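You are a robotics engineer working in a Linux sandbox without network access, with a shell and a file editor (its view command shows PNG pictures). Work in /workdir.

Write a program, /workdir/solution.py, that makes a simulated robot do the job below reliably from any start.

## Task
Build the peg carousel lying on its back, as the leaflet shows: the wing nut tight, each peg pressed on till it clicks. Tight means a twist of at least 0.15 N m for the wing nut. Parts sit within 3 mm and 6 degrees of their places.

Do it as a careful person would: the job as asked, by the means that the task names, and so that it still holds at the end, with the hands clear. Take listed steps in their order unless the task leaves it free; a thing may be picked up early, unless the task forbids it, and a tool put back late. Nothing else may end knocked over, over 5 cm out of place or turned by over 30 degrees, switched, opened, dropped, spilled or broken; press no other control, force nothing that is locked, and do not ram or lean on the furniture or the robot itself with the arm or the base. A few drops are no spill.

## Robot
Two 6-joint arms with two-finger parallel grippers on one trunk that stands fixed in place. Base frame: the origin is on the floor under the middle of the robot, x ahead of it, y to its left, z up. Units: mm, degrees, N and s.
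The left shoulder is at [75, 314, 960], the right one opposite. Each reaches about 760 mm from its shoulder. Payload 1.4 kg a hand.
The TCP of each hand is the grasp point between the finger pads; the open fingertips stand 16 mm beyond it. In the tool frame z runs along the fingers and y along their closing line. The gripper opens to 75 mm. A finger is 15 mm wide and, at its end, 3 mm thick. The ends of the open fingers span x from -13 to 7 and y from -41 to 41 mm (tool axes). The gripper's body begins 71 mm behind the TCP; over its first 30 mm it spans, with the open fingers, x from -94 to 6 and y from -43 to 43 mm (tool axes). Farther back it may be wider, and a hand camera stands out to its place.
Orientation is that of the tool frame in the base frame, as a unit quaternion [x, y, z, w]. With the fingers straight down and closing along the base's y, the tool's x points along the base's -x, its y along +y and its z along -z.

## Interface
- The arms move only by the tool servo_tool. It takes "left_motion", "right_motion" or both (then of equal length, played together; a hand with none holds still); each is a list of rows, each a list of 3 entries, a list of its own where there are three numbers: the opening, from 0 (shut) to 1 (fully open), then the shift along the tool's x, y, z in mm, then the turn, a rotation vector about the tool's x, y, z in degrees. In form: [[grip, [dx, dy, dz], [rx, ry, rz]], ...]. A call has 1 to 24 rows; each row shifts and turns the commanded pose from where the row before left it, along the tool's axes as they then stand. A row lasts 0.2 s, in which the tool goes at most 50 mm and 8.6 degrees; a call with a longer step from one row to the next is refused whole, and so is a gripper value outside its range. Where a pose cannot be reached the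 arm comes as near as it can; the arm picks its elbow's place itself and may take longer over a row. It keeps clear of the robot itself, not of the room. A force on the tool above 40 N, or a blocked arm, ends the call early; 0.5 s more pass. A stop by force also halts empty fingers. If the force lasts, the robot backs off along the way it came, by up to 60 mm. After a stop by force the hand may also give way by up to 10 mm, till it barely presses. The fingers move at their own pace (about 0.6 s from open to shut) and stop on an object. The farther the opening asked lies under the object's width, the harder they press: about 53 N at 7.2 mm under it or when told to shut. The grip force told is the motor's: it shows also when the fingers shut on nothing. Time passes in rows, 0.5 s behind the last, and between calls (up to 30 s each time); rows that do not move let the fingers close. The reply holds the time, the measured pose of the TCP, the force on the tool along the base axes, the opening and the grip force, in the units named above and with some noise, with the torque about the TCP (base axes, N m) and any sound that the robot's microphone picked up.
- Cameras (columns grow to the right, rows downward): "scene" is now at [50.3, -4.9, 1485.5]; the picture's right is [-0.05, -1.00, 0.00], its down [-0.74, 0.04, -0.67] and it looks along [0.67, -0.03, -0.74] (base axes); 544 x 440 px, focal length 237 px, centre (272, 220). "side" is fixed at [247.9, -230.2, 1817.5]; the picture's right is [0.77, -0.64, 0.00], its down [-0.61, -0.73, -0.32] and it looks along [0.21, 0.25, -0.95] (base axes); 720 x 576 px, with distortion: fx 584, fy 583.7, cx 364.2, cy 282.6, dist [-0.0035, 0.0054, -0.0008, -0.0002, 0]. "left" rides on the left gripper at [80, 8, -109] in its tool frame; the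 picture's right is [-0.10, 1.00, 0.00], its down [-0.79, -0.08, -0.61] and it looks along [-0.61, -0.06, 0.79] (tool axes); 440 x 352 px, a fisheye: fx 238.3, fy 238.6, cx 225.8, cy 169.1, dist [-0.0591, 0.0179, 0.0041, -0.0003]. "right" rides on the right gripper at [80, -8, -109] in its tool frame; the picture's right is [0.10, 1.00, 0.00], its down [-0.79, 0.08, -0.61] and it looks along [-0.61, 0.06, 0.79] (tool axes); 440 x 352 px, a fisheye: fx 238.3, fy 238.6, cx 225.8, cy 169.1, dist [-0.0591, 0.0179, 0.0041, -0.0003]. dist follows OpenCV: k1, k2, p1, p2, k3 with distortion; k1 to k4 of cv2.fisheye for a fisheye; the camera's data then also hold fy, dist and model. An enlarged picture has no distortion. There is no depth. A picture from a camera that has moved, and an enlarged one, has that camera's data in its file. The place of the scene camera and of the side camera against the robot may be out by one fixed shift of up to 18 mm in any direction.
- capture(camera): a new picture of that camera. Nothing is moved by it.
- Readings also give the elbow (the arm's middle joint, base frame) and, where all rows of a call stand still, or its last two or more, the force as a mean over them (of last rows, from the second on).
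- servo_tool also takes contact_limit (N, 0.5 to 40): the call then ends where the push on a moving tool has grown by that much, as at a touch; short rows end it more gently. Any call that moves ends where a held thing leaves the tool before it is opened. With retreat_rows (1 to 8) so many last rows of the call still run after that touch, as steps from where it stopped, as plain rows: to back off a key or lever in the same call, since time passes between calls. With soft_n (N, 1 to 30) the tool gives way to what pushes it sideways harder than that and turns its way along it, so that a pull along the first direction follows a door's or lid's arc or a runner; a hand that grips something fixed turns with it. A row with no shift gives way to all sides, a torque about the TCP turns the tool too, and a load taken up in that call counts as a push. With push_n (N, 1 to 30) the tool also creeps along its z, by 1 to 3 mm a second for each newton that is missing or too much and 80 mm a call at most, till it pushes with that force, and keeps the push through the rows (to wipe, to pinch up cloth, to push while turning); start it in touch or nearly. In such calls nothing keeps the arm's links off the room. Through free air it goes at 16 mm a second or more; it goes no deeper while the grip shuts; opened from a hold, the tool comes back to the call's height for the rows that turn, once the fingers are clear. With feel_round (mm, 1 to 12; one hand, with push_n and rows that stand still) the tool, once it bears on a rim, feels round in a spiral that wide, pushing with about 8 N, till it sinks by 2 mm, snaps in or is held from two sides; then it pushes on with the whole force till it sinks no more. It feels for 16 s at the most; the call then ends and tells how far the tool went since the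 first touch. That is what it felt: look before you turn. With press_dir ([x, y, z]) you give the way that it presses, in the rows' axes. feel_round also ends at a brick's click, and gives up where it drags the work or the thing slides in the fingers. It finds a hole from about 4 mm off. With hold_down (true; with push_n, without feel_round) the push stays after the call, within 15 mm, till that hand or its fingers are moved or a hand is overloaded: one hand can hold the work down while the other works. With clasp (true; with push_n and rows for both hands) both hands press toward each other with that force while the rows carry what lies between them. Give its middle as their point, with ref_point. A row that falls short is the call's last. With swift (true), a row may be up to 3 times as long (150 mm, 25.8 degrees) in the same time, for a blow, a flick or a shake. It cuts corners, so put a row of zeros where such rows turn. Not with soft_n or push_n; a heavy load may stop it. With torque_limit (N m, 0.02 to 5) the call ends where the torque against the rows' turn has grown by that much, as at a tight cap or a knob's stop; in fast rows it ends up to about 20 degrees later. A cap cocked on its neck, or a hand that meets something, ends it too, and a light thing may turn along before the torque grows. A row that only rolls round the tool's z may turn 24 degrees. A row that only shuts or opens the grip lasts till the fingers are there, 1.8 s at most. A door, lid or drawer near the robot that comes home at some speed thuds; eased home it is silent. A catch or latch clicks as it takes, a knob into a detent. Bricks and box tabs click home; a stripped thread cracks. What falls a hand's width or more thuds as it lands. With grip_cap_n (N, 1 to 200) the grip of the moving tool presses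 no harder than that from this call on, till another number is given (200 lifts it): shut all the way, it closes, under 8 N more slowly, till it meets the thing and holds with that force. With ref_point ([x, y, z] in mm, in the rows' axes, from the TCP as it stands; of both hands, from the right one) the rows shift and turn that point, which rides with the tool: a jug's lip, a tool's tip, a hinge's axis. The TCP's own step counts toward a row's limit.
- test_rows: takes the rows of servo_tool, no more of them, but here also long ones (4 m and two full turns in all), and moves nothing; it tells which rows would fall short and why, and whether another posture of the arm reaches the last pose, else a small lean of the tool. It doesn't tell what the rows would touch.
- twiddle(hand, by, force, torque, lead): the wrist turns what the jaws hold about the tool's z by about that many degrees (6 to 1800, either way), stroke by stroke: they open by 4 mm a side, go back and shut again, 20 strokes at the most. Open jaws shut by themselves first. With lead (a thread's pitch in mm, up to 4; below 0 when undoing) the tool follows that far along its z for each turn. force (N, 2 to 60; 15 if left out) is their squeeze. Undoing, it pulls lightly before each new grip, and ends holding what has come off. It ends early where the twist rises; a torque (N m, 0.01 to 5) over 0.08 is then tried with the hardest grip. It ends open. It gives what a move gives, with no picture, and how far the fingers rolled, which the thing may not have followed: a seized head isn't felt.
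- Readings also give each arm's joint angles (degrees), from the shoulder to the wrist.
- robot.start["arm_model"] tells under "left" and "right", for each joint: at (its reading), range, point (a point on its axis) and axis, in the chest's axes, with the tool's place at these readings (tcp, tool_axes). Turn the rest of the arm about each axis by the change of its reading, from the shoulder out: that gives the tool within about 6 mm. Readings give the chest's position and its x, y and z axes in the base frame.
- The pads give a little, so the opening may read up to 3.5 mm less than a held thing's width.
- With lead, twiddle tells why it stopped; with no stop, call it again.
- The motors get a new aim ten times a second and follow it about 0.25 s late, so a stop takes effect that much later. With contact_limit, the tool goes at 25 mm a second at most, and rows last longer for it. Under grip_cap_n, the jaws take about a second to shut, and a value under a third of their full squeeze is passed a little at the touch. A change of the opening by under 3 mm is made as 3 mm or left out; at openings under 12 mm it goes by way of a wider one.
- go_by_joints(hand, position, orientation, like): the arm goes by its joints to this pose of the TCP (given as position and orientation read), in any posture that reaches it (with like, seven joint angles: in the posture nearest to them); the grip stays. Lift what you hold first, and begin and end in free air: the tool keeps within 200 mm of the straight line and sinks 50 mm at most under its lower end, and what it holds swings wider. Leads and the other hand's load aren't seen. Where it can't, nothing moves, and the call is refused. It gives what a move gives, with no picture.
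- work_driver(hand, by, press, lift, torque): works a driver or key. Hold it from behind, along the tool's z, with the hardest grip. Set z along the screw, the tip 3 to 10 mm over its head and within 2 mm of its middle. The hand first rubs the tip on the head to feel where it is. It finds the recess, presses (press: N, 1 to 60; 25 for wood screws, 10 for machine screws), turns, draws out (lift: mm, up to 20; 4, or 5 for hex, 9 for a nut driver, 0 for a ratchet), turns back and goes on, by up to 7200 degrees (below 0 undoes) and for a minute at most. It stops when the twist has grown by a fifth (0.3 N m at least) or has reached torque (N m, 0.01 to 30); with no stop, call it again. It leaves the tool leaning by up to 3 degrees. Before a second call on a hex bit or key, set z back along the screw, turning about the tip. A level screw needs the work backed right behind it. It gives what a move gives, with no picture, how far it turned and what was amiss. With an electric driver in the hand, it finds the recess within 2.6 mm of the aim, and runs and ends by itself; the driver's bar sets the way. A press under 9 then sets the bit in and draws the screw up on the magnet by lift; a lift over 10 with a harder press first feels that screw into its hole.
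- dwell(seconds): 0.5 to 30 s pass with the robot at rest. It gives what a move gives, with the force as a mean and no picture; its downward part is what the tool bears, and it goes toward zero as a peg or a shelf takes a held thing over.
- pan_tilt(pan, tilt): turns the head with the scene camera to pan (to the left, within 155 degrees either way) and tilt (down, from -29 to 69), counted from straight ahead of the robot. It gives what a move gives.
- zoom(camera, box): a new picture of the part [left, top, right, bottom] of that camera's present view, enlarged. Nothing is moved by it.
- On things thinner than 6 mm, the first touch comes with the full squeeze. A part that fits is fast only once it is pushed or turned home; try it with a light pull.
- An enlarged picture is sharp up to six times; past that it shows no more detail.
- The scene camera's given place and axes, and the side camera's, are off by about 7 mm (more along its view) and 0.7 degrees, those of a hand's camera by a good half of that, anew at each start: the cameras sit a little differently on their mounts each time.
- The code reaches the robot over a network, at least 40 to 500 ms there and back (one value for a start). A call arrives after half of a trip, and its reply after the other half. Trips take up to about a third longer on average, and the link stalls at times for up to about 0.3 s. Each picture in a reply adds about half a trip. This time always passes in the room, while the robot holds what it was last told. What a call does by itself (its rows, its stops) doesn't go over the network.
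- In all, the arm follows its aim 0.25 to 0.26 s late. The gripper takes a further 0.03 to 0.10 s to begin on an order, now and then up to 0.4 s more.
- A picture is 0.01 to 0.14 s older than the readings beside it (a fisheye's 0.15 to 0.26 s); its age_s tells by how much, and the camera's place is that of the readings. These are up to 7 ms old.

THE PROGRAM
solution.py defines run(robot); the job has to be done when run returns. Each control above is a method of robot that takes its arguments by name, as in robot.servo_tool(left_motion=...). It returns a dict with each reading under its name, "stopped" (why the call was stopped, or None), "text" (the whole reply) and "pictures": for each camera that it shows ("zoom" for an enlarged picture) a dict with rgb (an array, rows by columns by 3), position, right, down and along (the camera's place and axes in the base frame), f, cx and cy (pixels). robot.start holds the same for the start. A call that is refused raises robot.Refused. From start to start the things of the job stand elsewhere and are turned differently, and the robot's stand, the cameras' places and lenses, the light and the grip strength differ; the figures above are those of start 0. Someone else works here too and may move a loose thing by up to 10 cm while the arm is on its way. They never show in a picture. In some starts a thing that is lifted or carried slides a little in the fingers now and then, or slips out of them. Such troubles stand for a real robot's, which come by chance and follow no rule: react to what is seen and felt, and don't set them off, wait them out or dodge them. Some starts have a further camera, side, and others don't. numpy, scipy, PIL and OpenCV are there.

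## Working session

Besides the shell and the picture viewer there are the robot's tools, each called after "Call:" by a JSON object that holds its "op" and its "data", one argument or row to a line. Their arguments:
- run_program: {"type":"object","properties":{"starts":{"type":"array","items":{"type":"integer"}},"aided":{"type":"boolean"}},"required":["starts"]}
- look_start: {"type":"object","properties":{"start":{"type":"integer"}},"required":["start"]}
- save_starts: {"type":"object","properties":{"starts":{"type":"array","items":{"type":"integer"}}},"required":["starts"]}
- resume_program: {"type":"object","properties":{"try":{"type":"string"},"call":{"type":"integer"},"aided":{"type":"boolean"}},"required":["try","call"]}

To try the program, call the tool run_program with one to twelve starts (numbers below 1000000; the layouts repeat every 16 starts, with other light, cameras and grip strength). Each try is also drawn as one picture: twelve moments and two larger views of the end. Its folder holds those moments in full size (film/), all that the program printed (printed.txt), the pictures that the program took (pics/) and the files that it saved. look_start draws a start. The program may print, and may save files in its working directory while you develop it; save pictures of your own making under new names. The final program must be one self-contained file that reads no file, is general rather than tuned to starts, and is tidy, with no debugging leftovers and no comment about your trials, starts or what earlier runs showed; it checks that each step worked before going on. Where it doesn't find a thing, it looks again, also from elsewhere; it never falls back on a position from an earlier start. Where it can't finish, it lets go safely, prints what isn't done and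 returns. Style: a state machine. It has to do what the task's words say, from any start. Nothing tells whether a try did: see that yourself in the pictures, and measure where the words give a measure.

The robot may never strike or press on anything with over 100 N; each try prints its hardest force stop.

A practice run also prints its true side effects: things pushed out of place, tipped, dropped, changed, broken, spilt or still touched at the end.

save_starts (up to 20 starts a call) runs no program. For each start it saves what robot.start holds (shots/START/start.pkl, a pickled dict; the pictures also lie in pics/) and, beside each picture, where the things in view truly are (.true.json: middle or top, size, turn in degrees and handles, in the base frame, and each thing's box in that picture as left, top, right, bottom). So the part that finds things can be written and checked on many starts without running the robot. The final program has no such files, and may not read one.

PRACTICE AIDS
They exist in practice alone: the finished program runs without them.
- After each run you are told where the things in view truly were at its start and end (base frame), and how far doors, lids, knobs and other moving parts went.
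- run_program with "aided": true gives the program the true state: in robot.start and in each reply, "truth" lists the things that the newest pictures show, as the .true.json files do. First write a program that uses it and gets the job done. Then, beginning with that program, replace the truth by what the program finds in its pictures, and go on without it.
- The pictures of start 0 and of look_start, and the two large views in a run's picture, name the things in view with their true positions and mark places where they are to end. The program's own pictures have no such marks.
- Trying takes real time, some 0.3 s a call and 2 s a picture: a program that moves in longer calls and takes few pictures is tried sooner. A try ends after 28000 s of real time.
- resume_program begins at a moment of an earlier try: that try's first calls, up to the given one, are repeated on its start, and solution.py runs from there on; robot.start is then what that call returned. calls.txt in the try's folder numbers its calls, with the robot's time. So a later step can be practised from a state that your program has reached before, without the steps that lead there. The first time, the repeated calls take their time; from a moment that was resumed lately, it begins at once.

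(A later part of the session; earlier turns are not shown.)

Call:
{"op": "run_program", "data": {
  "starts": [163,164,165,166,167,168,169,170,171,172,173,174]
}}

```text
start 163: the program ran to its end; ended at 1853 s after 1200 calls; force stops 0; side effects: none; picture: runs/052_start163/film.png
truly, at the start (base frame, mm): carousel hub middle [525.0, 50.0, 761.0], turned 180.0 degrees; carousel arm middle [417.0, 357.0, 758.0], turned -88.0 degrees; carousel arm middle [460.0, 358.0, 758.0], turned -88.0 degrees; carousel arm middle [503.0, 360.0, 758.0], turned -88.0 degrees; carousel arm middle [546.0, 362.0, 758.0], turned -88.0 degrees; carousel arm middle [589.0, 364.0, 758.0], turned -88.0 degrees; carousel arm middle [632.0, 365.0, 758.0], turned -88.0 degrees; locking disc middle [588.0, -211.0, 749.0], turned -89.0 degrees; swivel peg middle [427.0, -189.0, 781.0], turned -89.0 degrees; swivel peg middle [429.0, -264.0, 781.0], turned -89.0 degrees; swivel peg middle [430.0, -339.0, 781.0], turned -89.0 degrees; swivel peg middle [497.0, -188.0, 781.0], turned -89.0 degrees; swivel peg middle [499.0, -263.0, 781.0], turned -89.0 degrees; swivel peg middle [500.0, -338.0, 781.0], turned -89.0 degrees; wing nut middle [590.0, -316.0, 755.0], turned -89.0 degrees; peg tray middle [514.0, -262.0, 746.0], turned -89.0 degrees
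truly, at the end (base frame, mm): carousel hub middle [406.0, -4.0, 761.0], turned 126.0 degrees; carousel arm middle [504.0, 24.0, 754.0], turned 6.0 degrees; carousel arm middle [407.0, -46.0, 754.0], turned -115.0 degrees; carousel arm middle [396.0, 73.0, 754.0], turned 126.0 degrees; carousel arm middle [367.0, 10.0, 754.0], turned -175.0 degrees; carousel arm middle [463.0, 80.0, 754.0], turned 66.0 degrees; carousel arm middle [476.0, -38.0, 754.0], turned -53.0 degrees; locking disc middle [436.0, 17.0, 763.0], turned 114.0 degrees; swivel peg middle [482.0, 123.0, 795.0], turned -113.0 degrees; swivel peg middle [320.0, 6.0, 795.0], turned -175.0 degrees; swivel peg middle [388.0, -89.0, 795.0], turned -115.0 degrees; swivel peg middle [551.0, 29.0, 795.0], turned 6.0 degrees; swivel peg middle [369.0, 111.0, 795.0], turned 125.0 degrees; swivel peg middle [504.0, -76.0, 795.0], turned -52.0 degrees; wing nut middle [436.0, 17.0, 779.0], turned -31.0 degrees; arm tray middle [525.0, 361.0, 746.0], turned -88.0 degrees
fetch: a part is not where it was seen before
The carousel is built.

start 164: the program ran to its end; ended at 2104 s after 1293 calls; force stops 0; side effects: none; picture: runs/052_start164/film.png
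truly, at the start (base frame, mm): carousel hub middle [621.0, -77.0, 761.0], turned -98.0 degrees; carousel arm middle [417.0, 230.0, 758.0], turned -90.0 degrees; carousel arm middle [460.0, 230.0, 758.0], turned -90.0 degrees; carousel arm middle [503.0, 230.0, 758.0], turned -90.0 degrees; carousel arm middle [546.0, 230.0, 758.0], turned -90.0 degrees; carousel arm middle [589.0, 230.0, 758.0], turned -90.0 degrees; carousel arm middle [632.0, 230.0, 758.0], turned -90.0 degrees; locking disc middle [600.0, -320.0, 749.0], turned -90.0 degrees; swivel peg middle [440.0, -295.0, 781.0], turned -90.0 degrees; swivel peg middle [440.0, -370.0, 781.0], turned -90.0 degrees; swivel peg middle [440.0, -445.0, 781.0], turned -90.0 degrees; swivel peg middle [510.0, -295.0, 781.0], turned -90.0 degrees; swivel peg middle [510.0, -370.0, 781.0], turned -90.0 degrees; swivel peg middle [510.0, -445.0, 781.0], turned -90.0 degrees; wing nut middle [600.0, -425.0, 755.0], turned -90.0 degrees; peg tray middle [525.0, -370.0, 746.0], turned -90.0 degrees
truly, at the end (base frame, mm): carousel hub middle [420.0, -78.0, 761.0], turned 93.0 degrees; carousel arm middle [519.0, -107.0, 754.0], turned -27.0 degrees; carousel arm middle [395.0, -46.0, 754.0], turned 154.0 degrees; carousel arm middle [399.0, -114.0, 754.0], turned -147.0 degrees; carousel arm middle [452.0, -7.0, 754.0], turned 95.0 degrees; carousel arm middle [515.0, -37.0, 754.0], turned 34.0 degrees; carousel arm middle [461.0, -145.0, 754.0], turned -87.0 degrees; locking disc middle [457.0, -76.0, 763.0], turned 64.0 degrees; swivel peg middle [360.0, -140.0, 795.0], turned 34.0 degrees; swivel peg middle [553.0, -11.0, 795.0], turned 34.0 degrees; swivel peg middle [448.0, 40.0, 795.0], turned 95.0 degrees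; swivel peg middle [353.0, -25.0, 795.0], turned 154.0 degrees; swivel peg middle [463.0, -192.0, 795.0], turned -86.0 degrees; swivel peg middle [560.0, -128.0, 795.0], turned -26.0 degrees; wing nut middle [457.0, -76.0, 779.0], turned -68.0 degrees; peg tray middle [523.0, -370.0, 746.0], turned -90.0 degrees
align: the arm will not line up
The carousel is built.

start 165: the program ran to its end; ended at 1589 s after 966 calls; force stops 0; side effects: none; picture: runs/052_start165/film.png
truly, at the start (base frame, mm): carousel hub middle [524.0, -21.0, 761.0], turned -149.0 degrees; carousel arm middle [417.0, 246.0, 758.0], turned -87.0 degrees; carousel arm middle [460.0, 248.0, 758.0], turned -87.0 degrees; carousel arm middle [503.0, 250.0, 758.0], turned -87.0 degrees; carousel arm middle [546.0, 252.0, 758.0], turned -87.0 degrees; carousel arm middle [589.0, 255.0, 758.0], turned -87.0 degrees; carousel arm middle [632.0, 257.0, 758.0], turned -87.0 degrees; locking disc middle [620.0, -278.0, 749.0], turned -97.0 degrees; swivel peg middle [465.0, -232.0, 781.0], turned -97.0 degrees; swivel peg middle [455.0, -307.0, 781.0], turned -97.0 degrees; swivel peg middle [446.0, -381.0, 781.0], turned -97.0 degrees; swivel peg middle [534.0, -241.0, 781.0], turned -97.0 degrees; swivel peg middle [525.0, -316.0, 781.0], turned -97.0 degrees; swivel peg middle [515.0, -390.0, 781.0], turned -97.0 degrees; wing nut middle [607.0, -382.0, 755.0], turned -97.0 degrees; peg tray middle [540.0, -318.0, 746.0], turned -97.0 degrees
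truly, at the end (base frame, mm): carousel hub middle [428.0, -45.0, 761.0], turned 118.0 degrees; carousel arm middle [530.0, -30.0, 754.0], turned -2.0 degrees; carousel arm middle [423.0, -86.0, 754.0], turned -124.0 degrees; carousel arm middle [392.0, -24.0, 754.0], turned 176.0 degrees; carousel arm middle [428.0, 33.0, 754.0], turned 118.0 degrees; carousel arm middle [498.0, 30.0, 754.0], turned 57.0 degrees; carousel arm middle [493.0, -89.0, 754.0], turned -62.0 degrees; locking disc middle [461.0, -28.0, 763.0], turned 75.0 degrees; swivel peg middle [524.0, 69.0, 795.0], turned -123.0 degrees; swivel peg middle [576.0, -32.0, 795.0], turned -2.0 degrees; swivel peg middle [407.0, 75.0, 795.0], turned 118.0 degrees; swivel peg middle [397.0, -125.0, 795.0], turned 58.0 degrees; swivel peg middle [345.0, -21.0, 795.0], turned -3.0 degrees; swivel peg middle [515.0, -130.0, 795.0], turned 119.0 degrees; wing nut middle [460.0, -28.0, 779.0], turned -43.0 degrees; peg tray middle [538.0, -318.0, 746.0], turned -97.0 degrees
fetch: a part is not where it was seen before
The carousel is built.

start 166: the program ran to its end; ended at 1674 s after 1035 calls; force stops 0; side effects: none; picture: runs/052_start166/film.png
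truly, at the start (base frame, mm): carousel hub middle [584.0, -132.0, 761.0], turned -67.0 degrees; carousel arm middle [415.0, 192.0, 758.0], turned -89.0 degrees; carousel arm middle [458.0, 193.0, 758.0], turned -89.0 degrees; carousel arm middle [501.0, 193.0, 758.0], turned -89.0 degrees; carousel arm middle [544.0, 194.0, 758.0], turned -89.0 degrees; carousel arm middle [587.0, 194.0, 758.0], turned -89.0 degrees; carousel arm middle [630.0, 195.0, 758.0], turned -89.0 degrees; locking disc middle [576.0, -353.0, 749.0], turned -85.0 degrees; swivel peg middle [414.0, -342.0, 781.0], turned -85.0 degrees; swivel peg middle [421.0, -417.0, 781.0], turned -85.0 degrees; swivel peg middle [427.0, -491.0, 781.0], turned -85.0 degrees; swivel peg middle [484.0, -336.0, 781.0], turned -85.0 degrees; swivel peg middle [491.0, -410.0, 781.0], turned -85.0 degrees; swivel peg middle [497.0, -485.0, 781.0], turned -85.0 degrees; wing nut middle [585.0, -457.0, 755.0], turned -85.0 degrees; arm tray middle [523.0, 194.0, 746.0], turned -89.0 degrees
truly, at the end (base frame, mm): carousel hub middle [495.0, -90.0, 761.0], turned -59.0 degrees; carousel arm middle [395.0, -111.0, 754.0], turned -178.0 degrees; carousel arm middle [498.0, -48.0, 754.0], turned 61.0 degrees; carousel arm middle [533.0, -107.0, 754.0], turned 1.0 degrees; carousel arm middle [500.0, -167.0, 754.0], turned -58.0 degrees; carousel arm middle [431.0, -169.0, 754.0], turned -119.0 degrees; carousel arm middle [427.0, -50.0, 754.0], turned 123.0 degrees; locking disc middle [464.0, -108.0, 763.0], turned 40.0 degrees; swivel peg middle [521.0, -8.0, 795.0], turned -119.0 degrees; swivel peg middle [348.0, -113.0, 795.0], turned 2.0 degrees; swivel peg middle [402.0, -11.0, 795.0], turned -58.0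 degrees; swivel peg middle [408.0, -210.0, 795.0], turned 62.0 degrees; swivel peg middle [580.0, -106.0, 795.0], turned 1.0 degrees; swivel peg middle [525.0, -207.0, 795.0], turned -57.0 degrees; wing nut middle [464.0, -109.0, 779.0], turned 142.0 degrees; peg tray middle [505.0, -409.0, 746.0], turned -85.0 degrees
The carousel is built.

start 167: the program ran to its end; ended at 2462 s after 1509 calls; force stops 0; side effects: none; picture: runs/052_start167/film.png
truly, at the start (base frame, mm): carousel hub middle [427.0, -163.0, 761.0], turned 138.0 degrees; carousel arm middle [271.0, 167.0, 758.0], turned -97.0 degrees; carousel arm middle [314.0, 162.0, 758.0], turned -97.0 degrees; carousel arm middle [357.0, 157.0, 758.0], turned -97.0 degrees; carousel arm middle [400.0, 152.0, 758.0], turned -97.0 degrees; carousel arm middle [442.0, 146.0, 758.0], turned -97.0 degrees; carousel arm middle [485.0, 141.0, 758.0], turned -97.0 degrees; locking disc middle [450.0, -370.0, 749.0], turned -90.0 degrees; swivel peg middle [290.0, -345.0, 781.0], turned -90.0 degrees; swivel peg middle [290.0, -420.0, 781.0], turned -90.0 degrees; swivel peg middle [290.0, -495.0, 781.0], turned -90.0 degrees; swivel peg middle [360.0, -345.0, 781.0], turned -90.0 degrees; swivel peg middle [360.0, -420.0, 781.0], turned -90.0 degrees; swivel peg middle [360.0, -495.0, 781.0], turned -90.0 degrees; wing nut middle [450.0, -475.0, 755.0], turned -90.0 degrees; peg tray middle [375.0, -420.0, 746.0], turned -90.0 degrees
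truly, at the end (base frame, mm): carousel hub middle [383.0, -110.0, 761.0], turned -61.0 degrees; carousel arm middle [282.0, -127.0, 754.0], turned 180.0 degrees; carousel arm middle [384.0, -189.0, 754.0], turned -62.0 degrees; carousel arm middle [387.0, -69.0, 754.0], turned 59.0 degrees; carousel arm middle [420.0, -130.0, 754.0], turned -1.0 degrees; carousel arm middle [316.0, -187.0, 754.0], turned -121.0 degrees; carousel arm middle [317.0, -68.0, 754.0], turned 119.0 degrees; locking disc middle [351.0, -128.0, 763.0], turned 14.0 degrees; swivel peg middle [467.0, -130.0, 795.0], turned -1.0 degrees; swivel peg middle [292.0, -227.0, 795.0], turned -120.0 degrees; swivel peg middle [294.0, -27.0, 795.0], turned 119.0 degrees; swivel peg middle [411.0, -28.0, 795.0], turned 59.0 degrees; swivel peg middle [406.0, -230.0, 795.0], turned -62.0 degrees; swivel peg middle [235.0, -127.0, 795.0], turned 0.0 degrees; wing nut middle [351.0, -128.0, 779.0], turned 133.0 degrees; peg tray middle [374.0, -419.0, 746.0], turned -90.0 degrees
fetch: a part is not where it was seen before
The carousel is built.

start 168: the program ran to its end; ended at 1667 s after 1059 calls; force stops 0; side effects: none; picture: runs/052_start168/film.png
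truly, at the start (base frame, mm): carousel hub middle [422.0, 72.0, 761.0], turned 85.0 degrees; carousel arm middle [318.0, 397.0, 758.0], turned -98.0 degrees; carousel arm middle [361.0, 391.0, 758.0], turned -98.0 degrees; carousel arm middle [403.0, 385.0, 758.0], turned -98.0 degrees; carousel arm middle [446.0, 378.0, 758.0], turned -98.0 degrees; carousel arm middle [488.0, 372.0, 758.0], turned -98.0 degrees; carousel arm middle [531.0, 366.0, 758.0], turned -98.0 degrees; locking disc middle [493.0, -170.0, 749.0], turned -93.0 degrees; swivel peg middle [335.0, -138.0, 781.0], turned -93.0 degrees; swivel peg middle [331.0, -213.0, 781.0], turned -93.0 degrees; swivel peg middle [328.0, -288.0, 781.0], turned -93.0 degrees; swivel peg middle [405.0, -141.0, 781.0], turned -93.0 degrees; swivel peg middle [401.0, -216.0, 781.0], turned -93.0 degrees; swivel peg middle [398.0, -291.0, 781.0], turned -93.0 degrees; wing nut middle [489.0, -275.0, 755.0], turned -93.0 degrees; arm tray middle [424.0, 382.0, 746.0], turned -98.0 degrees
truly, at the end (base frame, mm): carousel hub middle [326.0, 70.0, 761.0], turned 82.0 degrees; carousel arm middle [352.0, -3.0, 754.0], turned -99.0 degrees; carousel arm middle [426.0, 91.0, 754.0], turned 22.0 degrees; carousel arm middle [371.0, 134.0, 754.0], turned 83.0 degrees; carousel arm middle [307.0, 107.0, 754.0], turned 142.0 degrees; carousel arm middle [297.0, 39.0, 754.0], turned -158.0 degrees; carousel arm middle [417.0, 23.0, 754.0], turned -38.0 degrees; locking disc middle [362.0, 64.0, 763.0], turned 34.0 degrees; swivel peg middle [377.0, 180.0, 795.0], turned -97.0 degrees; swivel peg middle [345.0, -49.0, 795.0], turned 81.0 degrees; swivel peg middle [270.0, 136.0, 795.0], turned 143.0 degrees; swivel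 peg middle [470.0, 108.0, 795.0], turned 22.0 degrees; swivel peg middle [254.0, 22.0, 795.0], turned 23.0 degrees; swivel peg middle [454.0, -6.0, 795.0], turned 143.0 degrees; wing nut middle [362.0, 65.0, 779.0], turned -78.0 degrees; arm tray middle [424.0, 382.0, 746.0], turned -98.0 degrees
The carousel is built.

start 169: the program ran to its end; ended at 1801 s after 1164 calls; force stops 0; side effects: none; picture: runs/052_start169/film.png
truly, at the start (base frame, mm): carousel hub middle [543.0, -87.0, 761.0], turned 22.0 degrees; carousel arm middle [424.0, 153.0, 758.0], turned -75.0 degrees; carousel arm middle [465.0, 165.0, 758.0], turned -75.0 degrees; carousel arm middle [507.0, 176.0, 758.0], turned -75.0 degrees; carousel arm middle [558.0, 179.0, 758.0], turned -79.0 degrees; carousel arm middle [590.0, 199.0, 758.0], turned -75.0 degrees; carousel arm middle [631.0, 211.0, 758.0], turned -75.0 degrees; locking disc middle [586.0, -301.0, 749.0], turned -86.0 degrees; swivel peg middle [424.0, -288.0, 781.0], turned -86.0 degrees; swivel peg middle [430.0, -363.0, 781.0], turned -86.0 degrees; swivel peg middle [436.0, -438.0, 781.0], turned -86.0 degrees; swivel peg middle [494.0, -283.0, 781.0], turned -86.0 degrees; swivel peg middle [500.0, -357.0, 781.0], turned -86.0 degrees; swivel peg middle [506.0, -432.0, 781.0], turned -86.0 degrees; wing nut middle [594.0, -405.0, 755.0], turned -86.0 degrees; arm tray middle [527.0, 182.0, 746.0], turned -75.0 degrees
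truly, at the end (base frame, mm): carousel hub middle [443.0, -57.0, 761.0], turned 42.0 degrees; carousel arm middle [519.0, -38.0, 754.0], turned 43.0 degrees; carousel arm middle [401.0, -63.0, 754.0], turned 163.0 degrees; carousel arm middle [453.0, -16.0, 754.0], turned 102.0 degrees; carousel arm middle [533.0, -105.0, 754.0], turned -18.0 degrees; carousel arm middle [481.0, -152.0, 754.0], turned -78.0 degrees; carousel arm middle [416.0, -131.0, 754.0], turned -138.0 degrees; locking disc middle [467.0, -85.0, 763.0], turned 3.0 degrees; swivel peg middle [491.0, -197.0, 795.0], turned 103.0 degrees; swivel peg middle [444.0, 30.0, 795.0], turned 102.0 degrees; swivel peg middle [553.0, -6.0, 795.0], turned 43.0 degrees; swivel peg middle [381.0, -162.0, 795.0], turned -138.0 degrees; swivel peg middle [578.0, -119.0, 795.0], turned -17.0 degrees; swivel peg middle [357.0, -49.0, 795.0], turned -17.0 degrees; wing nut middle [467.0, -84.0, 779.0], turned -115.0 degrees; peg tray middle [512.0, -356.0, 746.0], turned -86.0 degrees
align: the arm will not line up
The carousel is built.

start 170: the program ran to its end; ended at 1693 s after 1012 calls; force stops 0; side effects: none; picture: runs/052_start170/film.png
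truly, at the start (base frame, mm): carousel hub middle [497.0, 2.0, 761.0], turned -159.0 degrees; carousel arm middle [314.0, 346.0, 758.0], turned -92.0 degrees; carousel arm middle [357.0, 345.0, 758.0], turned -92.0 degrees; carousel arm middle [400.0, 343.0, 758.0], turned -92.0 degrees; carousel arm middle [443.0, 341.0, 758.0], turned -92.0 degrees; carousel arm middle [486.0, 340.0, 758.0], turned -92.0 degrees; carousel arm middle [529.0, 338.0, 758.0], turned -92.0 degrees; locking disc middle [507.0, -220.0, 749.0], turned -93.0 degrees; swivel peg middle [349.0, -186.0, 781.0], turned -93.0 degrees; swivel peg middle [345.0, -261.0, 781.0], turned -93.0 degrees; swivel peg middle [341.0, -336.0, 781.0], turned -93.0 degrees; swivel peg middle [419.0, -190.0, 781.0], turned -93.0 degrees; swivel peg middle [415.0, -265.0, 781.0], turned -93.0 degrees; swivel peg middle [410.0, -340.0, 781.0], turned -93.0 degrees; wing nut middle [501.0, -325.0, 755.0], turned -93.0 degrees; peg tray middle [430.0, -266.0, 746.0], turned -93.0 degrees
truly, at the end (base frame, mm): carousel hub middle [331.0, 64.0, 761.0], turned 47.0 degrees; carousel arm middle [378.0, -27.0, 754.0], turned -73.0 degrees; carousel arm middle [425.0, 23.0, 754.0], turned -13.0 degrees; carousel arm middle [338.0, 105.0, 754.0], turned 107.0 degrees; carousel arm middle [291.0, 54.0, 754.0], turned 167.0 degrees; carousel arm middle [405.0, 90.0, 754.0], turned 47.0 degrees; carousel arm middle [311.0, -12.0, 754.0], turned -132.0 degrees; locking disc middle [358.0, 39.0, 763.0], turned 90.0 degrees; swivel peg middle [245.0, 64.0, 795.0], turned 167.0 degrees; swivel peg middle [437.0, 124.0, 795.0], turned -132.0 degrees; swivel peg middle [324.0, 151.0, 795.0], turned -73.0 degrees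; swivel peg middle [280.0, -47.0, 795.0], turned 48.0 degrees; swivel peg middle [391.0, -72.0, 795.0], turned -73.0 degrees; swivel peg middle [471.0, 12.0, 795.0], turned 169.0 degrees; wing nut middle [358.0, 39.0, 779.0], turned 39.0 degrees; arm tray middle [422.0, 342.0, 746.0], turned -92.0 degrees
straighten: an arm is not where it was seen before
The carousel is built.

start 171: the program ran to its end; ended at 1767 s after 1076 calls; force stops 0; side effects: none; picture: runs/052_start171/film.png
truly, at the start (base frame, mm): carousel hub middle [499.0, -86.0, 761.0], turned 128.0 degrees; carousel arm middle [417.0, 227.0, 758.0], turned -96.0 degrees; carousel arm middle [460.0, 222.0, 758.0], turned -96.0 degrees; carousel arm middle [492.0, 205.0, 758.0], turned 82.0 degrees; carousel arm middle [546.0, 213.0, 758.0], turned -96.0 degrees; carousel arm middle [588.0, 208.0, 758.0], turned -96.0 degrees; carousel arm middle [631.0, 204.0, 758.0], turned -96.0 degrees; locking disc middle [592.0, -306.0, 749.0], turned -90.0 degrees; swivel peg middle [432.0, -282.0, 781.0], turned -90.0 degrees; swivel peg middle [432.0, -357.0, 781.0], turned -90.0 degrees; swivel peg middle [433.0, -432.0, 781.0], turned -90.0 degrees; swivel peg middle [502.0, -281.0, 781.0], turned -90.0 degrees; swivel peg middle [502.0, -356.0, 781.0], turned -90.0 degrees; swivel peg middle [503.0, -431.0, 781.0], turned -90.0 degrees; wing nut middle [593.0, -411.0, 755.0], turned -90.0 degrees; peg tray middle [517.0, -356.0, 746.0], turned -90.0 degrees
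truly, at the end (base frame, mm): carousel hub middle [436.0, -97.0, 761.0], turned 138.0 degrees; carousel arm middle [526.0, -47.0, 754.0], turned 18.0 degrees; carousel arm middle [394.0, -91.0, 754.0], turned -162.0 degrees; carousel arm middle [408.0, -23.0, 754.0], turned 138.0 degrees; carousel arm middle [446.0, -137.0, 754.0], turned -102.0 degrees; carousel arm middle [474.0, -2.0, 754.0], turned 79.0 degrees; carousel arm middle [512.0, -115.0, 754.0], turned -42.0 degrees; locking disc middle [461.0, -69.0, 763.0], turned 123.0 degrees; swivel peg middle [437.0, -182.0, 795.0], turned 77.0 degrees; swivel peg middle [570.0, -33.0, 795.0], turned 19.0 degrees; swivel peg middle [373.0, 8.0, 795.0], turned -42.0 degrees; swivel peg middle [483.0, 44.0, 795.0], turned -101.0 degrees; swivel peg middle [350.0, -106.0, 795.0], turned 18.0 degrees; swivel peg middle [547.0, -146.0, 795.0], turned -41.0 degrees; wing nut middle [460.0, -69.0, 779.0], turned -22.0 degrees; peg tray middle [516.0, -356.0, 746.0], turned -90.0 degrees
press: stopped in row 3 (right hand): the arm was blocked; the commanded pose is now the measured one
The carousel is built.

start 172: the program ran to its end; ended at 1988 s after 1052 calls; force stops 0; side effects: none; picture: runs/052_start172/film.png
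truly, at the start (base frame, mm): carousel hub middle [529.0, -46.0, 761.0], turned -88.0 degrees; carousel arm middle [412.0, 195.0, 758.0], turned -58.0 degrees; carousel arm middle [448.0, 217.0, 758.0], turned -58.0 degrees; carousel arm middle [485.0, 240.0, 758.0], turned -58.0 degrees; carousel arm middle [522.0, 262.0, 758.0], turned -58.0 degrees; carousel arm middle [558.0, 285.0, 758.0], turned -58.0 degrees; carousel arm middle [595.0, 307.0, 758.0], turned -58.0 degrees; locking disc middle [573.0, -270.0, 749.0], turned -96.0 degrees; swivel peg middle [417.0, -228.0, 781.0], turned -96.0 degrees; swivel peg middle [409.0, -303.0, 781.0], turned -96.0 degrees; swivel peg middle [401.0, -377.0, 781.0], turned -96.0 degrees; swivel peg middle [486.0, -235.0, 781.0], turned -96.0 degrees; swivel peg middle [478.0, -310.0, 781.0], turned -96.0 degrees; swivel peg middle [471.0, -385.0, 781.0], turned -96.0 degrees; wing nut middle [562.0, -374.0, 755.0], turned -96.0 degrees; arm tray middle [503.0, 251.0, 746.0], turned -58.0 degrees
truly, at the end (base frame, mm): carousel hub middle [400.0, -6.0, 761.0], turned 24.0 degrees; carousel arm middle [406.0, -107.0, 754.0], turned -98.0 degrees; carousel arm middle [359.0, 2.0, 754.0], turned 144.0 degrees; carousel arm middle [423.0, 30.0, 754.0], turned 84.0 degrees; carousel arm middle [479.0, -11.0, 754.0], turned 24.0 degrees; carousel arm middle [470.0, -80.0, 754.0], turned -37.0 degrees; carousel arm middle [352.0, -67.0, 754.0], turned -157.0 degrees; locking disc middle [415.0, -39.0, 763.0], turned -5.0 degrees; swivel peg middle [508.0, -108.0, 795.0], turned 145.0 degrees; swivel peg middle [400.0, -154.0, 795.0], turned -97.0 degrees; swivel peg middle [521.0, 8.0, 795.0], turned 24.0 degrees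; swivel peg middle [321.0, 29.0, 795.0], turned 144.0 degrees; swivel peg middle [428.0, 77.0, 795.0], turned -96.0 degrees; swivel peg middle [309.0, -85.0, 795.0], turned -157.0 degrees; wing nut middle [415.0, -39.0, 779.0], turned -136.0 degrees; peg tray middle [492.0, -312.0, 746.0], turned -96.0 degrees
The carousel is built.

start 173: the program ran to its end; ended at 2191 s after 1163 calls; force stops 0; side effects: none; picture: runs/052_start173/film.png
truly, at the start (base frame, mm): carousel hub middle [436.0, 59.0, 761.0], turned 0.0 degrees; carousel arm middle [316.0, 343.0, 758.0], turned -92.0 degrees; carousel arm middle [359.0, 341.0, 758.0], turned -92.0 degrees; carousel arm middle [402.0, 340.0, 758.0], turned -92.0 degrees; carousel arm middle [445.0, 338.0, 758.0], turned -92.0 degrees; carousel arm middle [488.0, 336.0, 758.0], turned -92.0 degrees; carousel arm middle [531.0, 334.0, 758.0], turned -92.0 degrees; locking disc middle [524.0, -212.0, 749.0], turned -93.0 degrees; swivel peg middle [366.0, -177.0, 781.0], turned -93.0 degrees; swivel peg middle [362.0, -252.0, 781.0], turned -93.0 degrees; swivel peg middle [357.0, -327.0, 781.0], turned -93.0 degrees; swivel peg middle [436.0, -181.0, 781.0], turned -93.0 degrees; swivel peg middle [431.0, -256.0, 781.0], turned -93.0 degrees; swivel peg middle [427.0, -331.0, 781.0], turned -93.0 degrees; wing nut middle [518.0, -316.0, 755.0], turned -93.0 degrees; peg tray middle [446.0, -257.0, 746.0], turned -93.0 degrees
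truly, at the end (base frame, mm): carousel hub middle [332.0, 19.0, 761.0], turned 138.0 degrees; carousel arm middle [422.0, 68.0, 754.0], turned 19.0 degrees; carousel arm middle [342.0, -22.0, 754.0], turned -102.0 degrees; carousel arm middle [290.0, 25.0, 754.0], turned -163.0 degrees; carousel arm middle [304.0, 92.0, 754.0], turned 138.0 degrees; carousel arm middle [370.0, 114.0, 754.0], turned 79.0 degrees; carousel arm middle [407.0, 0.0, 754.0], turned -42.0 degrees; locking disc middle [356.0, 45.0, 763.0], turned -103.0 degrees; swivel peg middle [379.0, 159.0, 795.0], turned -101.0 degrees; swivel peg middle [332.0, -68.0, 795.0], turned 78.0 degrees; swivel peg middle [246.0, 11.0, 795.0], turned 18.0 degrees; swivel peg middle [466.0, 84.0, 795.0], turned 19.0 degrees; swivel peg middle [269.0, 123.0, 795.0], turned 138.0 degrees; swivel peg middle [442.0, -30.0, 795.0], turned 140.0 degrees; wing nut middle [356.0, 46.0, 779.0], turned -19.0 degrees; arm tray middle [423.0, 339.0, 746.0], turned -92.0 degrees
The carousel is built.

start 174: the program ran to its end; ended at 1689 s after 1109 calls; force stops 0; side effects: none; picture: runs/052_start174/film.png
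truly, at the start (base frame, mm): carousel hub middle [542.0, -75.0, 761.0], turned 14.0 degrees; carousel arm middle [422.0, 216.0, 758.0], turned -92.0 degrees; carousel arm middle [465.0, 215.0, 758.0], turned -92.0 degrees; carousel arm middle [508.0, 214.0, 758.0], turned -92.0 degrees; carousel arm middle [551.0, 212.0, 758.0], turned -92.0 degrees; carousel arm middle [594.0, 211.0, 758.0], turned -92.0 degrees; carousel arm middle [637.0, 210.0, 758.0], turned -92.0 degrees; locking disc middle [569.0, -306.0, 749.0], turned -81.0 degrees; swivel peg middle [407.0, -305.0, 781.0], turned -81.0 degrees; swivel peg middle [419.0, -379.0, 781.0], turned -81.0 degrees; swivel peg middle [430.0, -453.0, 781.0], turned -81.0 degrees; swivel peg middle [476.0, -295.0, 781.0], turned -81.0 degrees; swivel peg middle [488.0, -369.0, 781.0], turned -81.0 degrees; swivel peg middle [499.0, -443.0, 781.0], turned -81.0 degrees; wing nut middle [585.0, -409.0, 755.0], turned -81.0 degrees; peg tray middle [503.0, -366.0, 746.0], turned -81.0 degrees
truly, at the end (base frame, mm): carousel hub middle [487.0, -78.0, 761.0], turned -91.0 degrees; carousel arm middle [391.0, -42.0, 754.0], turned 149.0 degrees; carousel arm middle [511.0, -44.0, 754.0], turned 29.0 degrees; carousel arm middle [509.0, -114.0, 754.0], turned -32.0 degrees; carousel arm middle [447.0, -146.0, 754.0], turned -92.0 degrees; carousel arm middle [389.0, -110.0, 754.0], turned -152.0 degrees; carousel arm middle [451.0, -8.0, 754.0], turned 90.0 degrees; locking disc middle [450.0, -77.0, 763.0], turned 113.0 degrees; swivel peg middle [351.0, -18.0, 795.0], turned 150.0 degrees; swivel peg middle [446.0, -193.0, 795.0], turned 89.0 degrees; swivel peg middle [549.0, -138.0, 795.0], turned -32.0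 degrees; swivel peg middle [552.0, -21.0, 795.0], turned -150.0 degrees; swivel peg middle [348.0, -132.0, 795.0], turned -151.0 degrees; swivel peg middle [451.0, 39.0, 795.0], turned 90.0 degrees; wing nut middle [450.0, -77.0, 779.0], turned 106.0 degrees; peg tray middle [501.0, -366.0, 746.0], turned -82.0 degrees
align: the arm will not line up
fetch: a part is not where it was seen before
The carousel is built.
```

```bash
cd /workdir && ls runs/052_start170 | head; cat > /tmp/chk.py <<'E'
import numpy as np,sys
def check(name,hub,arms,disc,pegs,nut):
    hx,hy,hyaw=hub; h=lambda a:np.array([np.cos(np.radians(a)),np.sin(np.radians(a))])
    c=np.array([hx,hy])-37*h(hyaw+90)
    def dev(p,r):
        return min((np.linalg.norm(np.array(p[:2])-c-r*h(hyaw+60*k)),k) for k in range(6))
    A=[dev(a,69.75) for a in arms]; P=[dev(p,117-1) for p in pegs]
    ang=max(abs((a[2]-hyaw+30)%60-30) for a in arms)
    print(name,'arms %.1f mm %d deg'%(max(A)[0],ang),'pegs %.1f mm'%max(P)[0],'disc %.1f nut %.1f'%(np.linalg.norm(disc-c),np.linalg.norm(nut[:2]-c)),'slots',len({k for _,k in A}),len({k for _,k in P}),'nut yaw',(nut[2]-hyaw)%180)
for line in open(sys.argv[1]):
    name,rest=line.split(':'); v=[np.array(x.split(),float) for x in rest.split(';')]
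    check(name,v[0],v[1:7],v[7],v[8:14],v[14])
E
cat > /tmp/e052.txt <<'E'
163:406 -4 126;504 24 6;407 -46 -115;396 73 126;367 10 -175;463 80 66;476 -38 -53;436 17;482 123;320 6;388 -89;551 29;369 111;504 -76;436 17 -31
164:420 -78 93;519 -107 -27;395 -46 154;399 -114 -147;452 -7 95;515 -37 34;461 -145 -87;457 -76;360 -140;553 -11;448 40;353 -25;463 -192;560 -128;457 -76 -68
165:428 -45 118;530 -30 -2;423 -86 -124;392 -24 176;428 33 118;498 30 57;493 -89 -62;461 -28;524 69;576 -32;407 75;397 -125;345 -21;515 -130;460 -28 -43
166:495 -90 -59;395 -111 -178;498 -48 61;533 -107 1;500 -167 -58;431 -169 -119;427 -50 123;464 -108;521 -8;348 -113;402 -11;408 -210;580 -106;525 -207;464 -109 142
167:383 -110 -61;282 -127 180;384 -189 -62;387 -69 59;420 -130 -1;316 -187 -121;317 -68 119;351 -128;467 -130;292 -227;294 -27;411 -28;406 -230;235 -127;351 -128 133
168:326 70 82;352 -3 -99;426 91 22;371 134 83;307 107 142;297 39 -158;417 23 -38;362 64;377 180;345 -49;270 136;470 108;254 22;454 -6;362 65 -78
169:443 -57 42;519 -38 43;401 -63 163;453 -16 102;533 -105 -18;481 -152 -78;416 -131 -138;467 -85;491 -197;444 30;553 -6;381 -162;578 -119;357 -49;467 -84 -115
170:331 64 47;378 -27 -73;425 23 -13;338 105 107;291 54 167;405 90 47;311 -12 -132;358 39;245 64;437 124;324 151;280 -47;391 -72;471 12;358 39 39
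171:436 -97 138;526 -47 18;394 -91 -162;408 -23 138;446 -137 -102;474 -2 79;512 -115 -42;461 -69;437 -182;570 -33;373 8;483 44;350 -106;547 -146;460 -69 -22
172:400 -6 24;406 -107 -98;359 2 144;423 30 84;479 -11 24;470 -80 -37;352 -67 -157;415 -39;508 -108;400 -154;521 8;321 29;428 77;309 -85;415 -39 -136
173:332 19 138;422 68 19;342 -22 -102;290 25 -163;304 92 138;370 114 79;407 0 -42;356 45;379 159;332 -68;246 11;466 84;269 123;442 -30;356 46 -19
174:487 -78 -91;391 -42 149;511 -44 29;509 -114 -32;447 -146 -92;389 -110 -152;451 -8 90;450 -77;351 -18;446 -193;549 -138;552 -21;348 -132;451 39;450 -77 106
E
python /tmp/chk.py /tmp/e052.txt; cat runs/052_start170/printed.txt | tail -5
```

```text
calls.txt
film
film.png
pics
printed.txt
solution.py
163 arms 2.0 mm 1 deg pegs 1.4 mm disc 0.8 nut 0.8 slots 6 6 nut yaw 23.0
164 arms 1.6 mm 2 deg pegs 2.9 mm disc 0.1 nut 0.1 slots 6 6 nut yaw 19.0
165 arms 1.6 mm 2 deg pegs 2.6 mm disc 0.5 nut 0.8 slots 6 6 nut yaw 19.0
166 arms 2.0 mm 2 deg pegs 2.5 mm disc 1.3 nut 0.7 slots 6 6 nut yaw 21.0
167 arms 1.5 mm 1 deg pegs 1.2 mm disc 0.4 nut 0.4 slots 6 6 nut yaw 14.0
168 arms 1.5 mm 1 deg pegs 1.8 mm disc 1.1 nut 0.7 slots 6 6 nut yaw 20.0
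169 arms 1.5 mm 1 deg pegs 1.3 mm disc 0.9 nut 0.9 slots 6 6 nut yaw 23.0
170 arms 1.0 mm 1 deg pegs 1.4 mm disc 0.2 nut 0.2 slots 6 6 nut yaw 172.0
171 arms 1.5 mm 1 deg pegs 1.9 mm disc 0.6 nut 0.9 slots 6 6 nut yaw 20.0
172 arms 2.8 mm 2 deg pegs 3.1 mm disc 0.8 nut 0.8 slots 6 6 nut yaw 20.0
173 arms 1.6 mm 1 deg pegs 2.1 mm disc 1.7 nut 0.9 slots 6 6 nut yaw 23.0
174 arms 2.1 mm 1 deg pegs 2.0 mm disc 0.4 nut 0.4 slots 6 6 nut yaw 17.0
straighten: an arm is not where it was seen before
The carousel is built.
```

View /workdir/runs/052_start167/film.png

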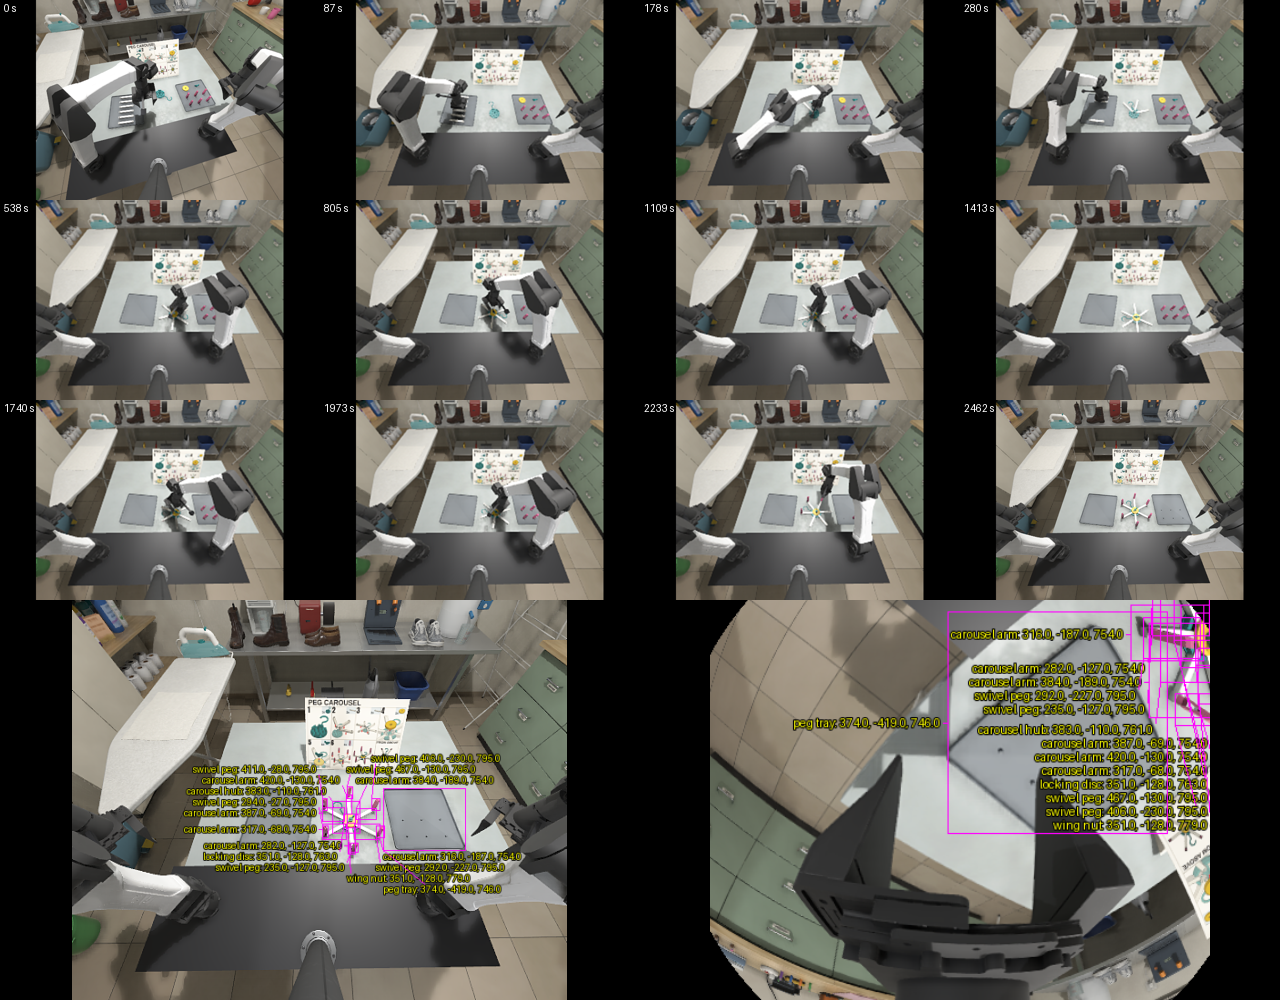

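```bash
cd /workdir && ls runs/052_start170/pics | grep -c png; awk '$1>540 && $1<760' runs/052_start170/calls.txt | grep -nE "pan_tilt" ; ls runs/052_start170/pics | grep png | tr '\n' ' ' | cut -c1-300; sed -n 1,5p runs/052_start170/calls.txt; grep -c zoom runs/052_start170/calls.txt
```

```text
255
18:558 984.9 s pan_tilt
50:590 1043.5 s pan_tilt
102:642 1136.4 s pan_tilt
135:675 1195.9 s pan_tilt
000_left.png 000_right.png 000_scene.png 000_side.png 003_zoom.png 006_zoom.png 008_scene.png 009_zoom.png 010_zoom.png 011_zoom.png 012_zoom.png 013_zoom.png 018_zoom.png 019_zoom.png 023_zoom.png 038_zoom.png 043_zoom.png 047_zoom.png 058_zoom.png 059_zoom.png 060_zoom.png 066_zoom.png 067_zoom.pn
1 5.3 s servo_tool
2 5.5 s zoom
3 11.2 s servo_tool
4 11.4 s zoom
5 12.8 s pan_tilt
245
```

```bash
cd /workdir && python - <<'E'
import glob,cv2,numpy as np
fs=[f for f in sorted(glob.glob('runs/052_start170/pics/*zoom.png')) if 618<=int(f.split('/')[-1].split('_')[0])<=641]
print([f.split('/')[-1] for f in fs])
ims=[]
for f in fs[-4:]:
    im=cv2.imread(f); im=cv2.resize(im,(400,400)); cv2.putText(im,f.split('/')[-1],(4,14),0,0.5,(0,0,255),1); ims.append(im)
cv2.imwrite('v/a.png',np.hstack(ims))
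E
```

```text
['618_zoom.png', '622_zoom.png', '623_zoom.png', '624_zoom.png', '626_zoom.png', '627_zoom.png', '630_zoom.png']
```

View /workdir/v/a.png

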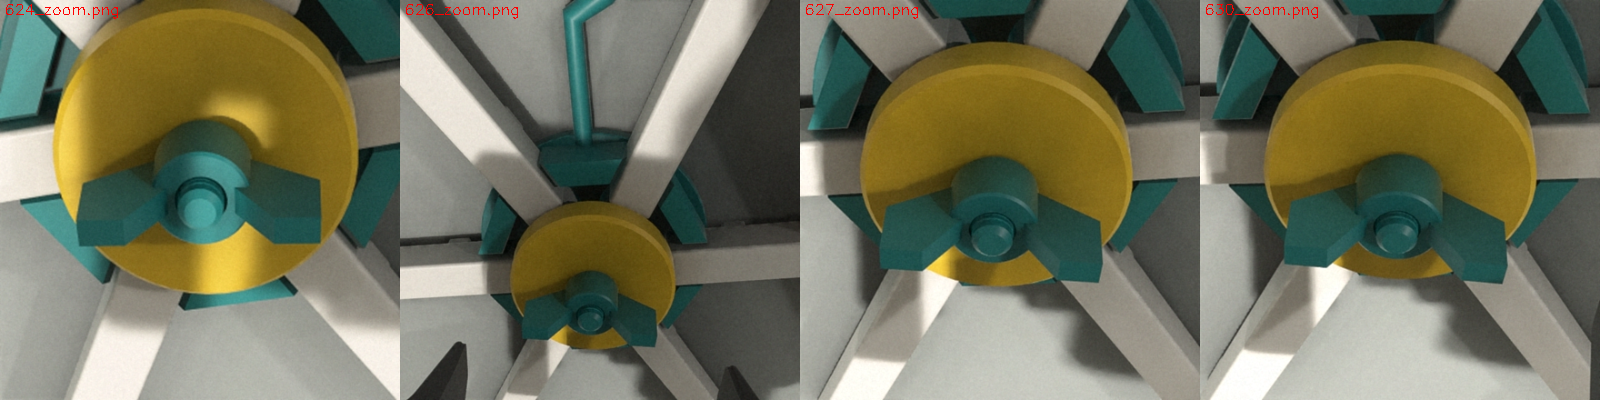

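```bash
cd /workdir && grep pan_tilt runs/052_start170/calls.txt | tr '\n' ';'; python - <<'E'
import glob,cv2,numpy as np
fs=[f for f in sorted(glob.glob('runs/052_start170/pics/*zoom.png')) if 596<=int(f.split('/')[-1].split('_')[0])<=614]
print([f.split('/')[-1] for f in fs])
ims=[]
for f in fs[:5]:
    im=cv2.imread(f); im=cv2.resize(im,(320,320)); cv2.putText(im,f.split('/')[-1],(4,14),0,0.5,(0,0,255),1); ims.append(im)
cv2.imwrite('v/a.png',np.hstack(ims))
E
awk '$1>=596 && $1<=620 {printf "%s:%s ",$1,substr($4,1,4)}' runs/052_start170/calls.txt
```

```text
5 12.8 s pan_tilt;558 984.9 s pan_tilt;590 1043.5 s pan_tilt;642 1136.4 s pan_tilt;675 1195.9 s pan_tilt;1006 1689.1 s pan_tilt;['598_zoom.png', '614_zoom.png']
596:zoom 597:serv 598:serv 599:go_b 600:zoom 601:zoom 602:zoom 603:serv 604:go_b 605:zoom 606:serv 607:serv 608:serv 609:serv 610:serv 611:zoom 612:serv 613:serv 614:serv 615:serv 616:serv 617:go_b 618:zoom 619:serv 620:serv 
```

View /workdir/v/a.png

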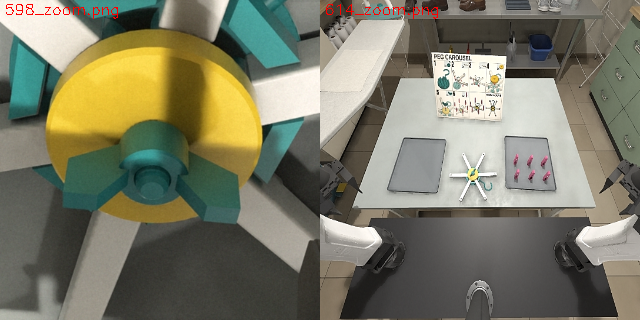

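```bash
cd /workdir && python - <<'E'
import glob,cv2,numpy as np
fs=[f for f in sorted(glob.glob('runs/052_start170/pics/*zoom.png')) if 631<=int(f.split('/')[-1].split('_')[0])<=672]
print([f.split('/')[-1] for f in fs])
ims=[]
for f in fs[:10]:
    im=cv2.imread(f); im=cv2.resize(im,(300,300)); cv2.putText(im,f.split('/')[-1],(4,14),0,0.5,(0,0,255),1); ims.append(im)
while len(ims)%5: ims.append(ims[0]*0)
cv2.imwrite('v/a.png',np.vstack([np.hstack(ims[i:i+5]) for i in range(0,len(ims),5)]))
E
awk '$1>=620 && $1<=643 {printf "%s:%s ",$1,substr($4,1,4)}' runs/052_start170/calls.txt; ls runs/052_start170/pics | grep png | awk -F_ '$1>=540 && $1<=760' | tr '\n' ' ' | sed 's/.png//g'
```

```text
['647_zoom.png', '648_zoom.png', '649_zoom.png', '650_zoom.png', '651_zoom.png', '655_zoom.png', '656_zoom.png', '657_zoom.png', '660_zoom.png', '666_zoom.png']
620:serv 621:serv 622:serv 623:serv 624:zoom 625:serv 626:serv 627:serv 628:serv 629:serv 630:serv 631:go_b 632:zoom 633:serv 634:serv 635:serv 636:serv 637:zoom 638:serv 639:serv 640:serv 641:serv 642:pan_ 643:capt 545_zoom 563_zoom 580_zoom 598_zoom 613_scene 614_zoom 615_zoom 616_zoom 617_zoom 618_zoom 622_zoom 623_zoom 624_zoom 626_zoom 627_zoom 630_zoom 646_scene 647_zoom 648_zoom 649_zoom 650_zoom 651_zoom 655_zoom 656_zoom 657_zoom 660_zoom 666_zoom 673_zoom 679_zoom 688_zoom 693_zoom 699_scene 700_zoom 701_zoom 702_zoom 703_zoom 704_zoom 708_zoom 709_zoom 710_zoom 712_zoom 713_zoom 717_zoom 732_scene 733_zoom 734_zoom 735_zoom 736_zoom 737_zoom 741_zoom 742_zoom 743_zoom 746_zoom 749_zoom 759_zoom 760_zoom 
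```

View /workdir/v/a.png

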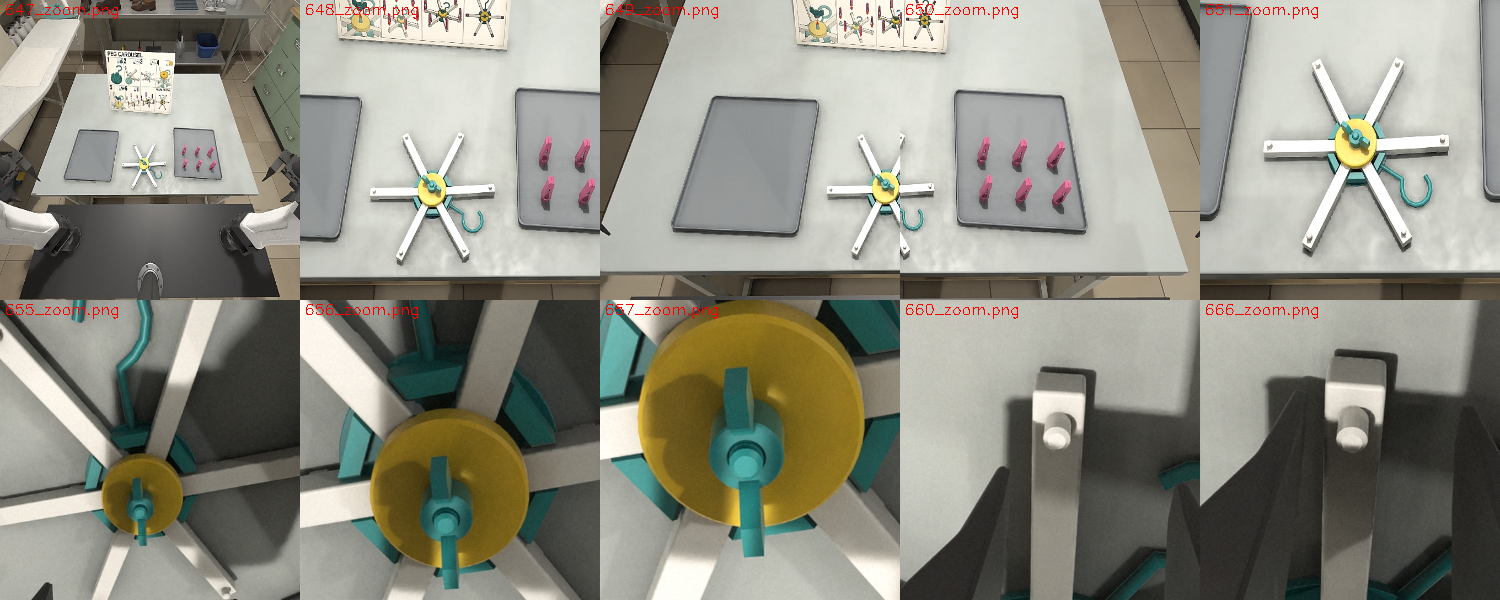

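```bash
cd /workdir && python - <<'E'
import glob,cv2,numpy as np
ims=[]
for n in (673,679,688,693):
    im=cv2.imread(f'runs/052_start170/pics/{n}_zoom.png'); im=cv2.resize(im,(340,340)); cv2.putText(im,str(n),(4,14),0,0.5,(0,0,255),1); ims.append(im)
cv2.imwrite('v/a.png',np.hstack(ims))
E
```

```text
(no output)
```

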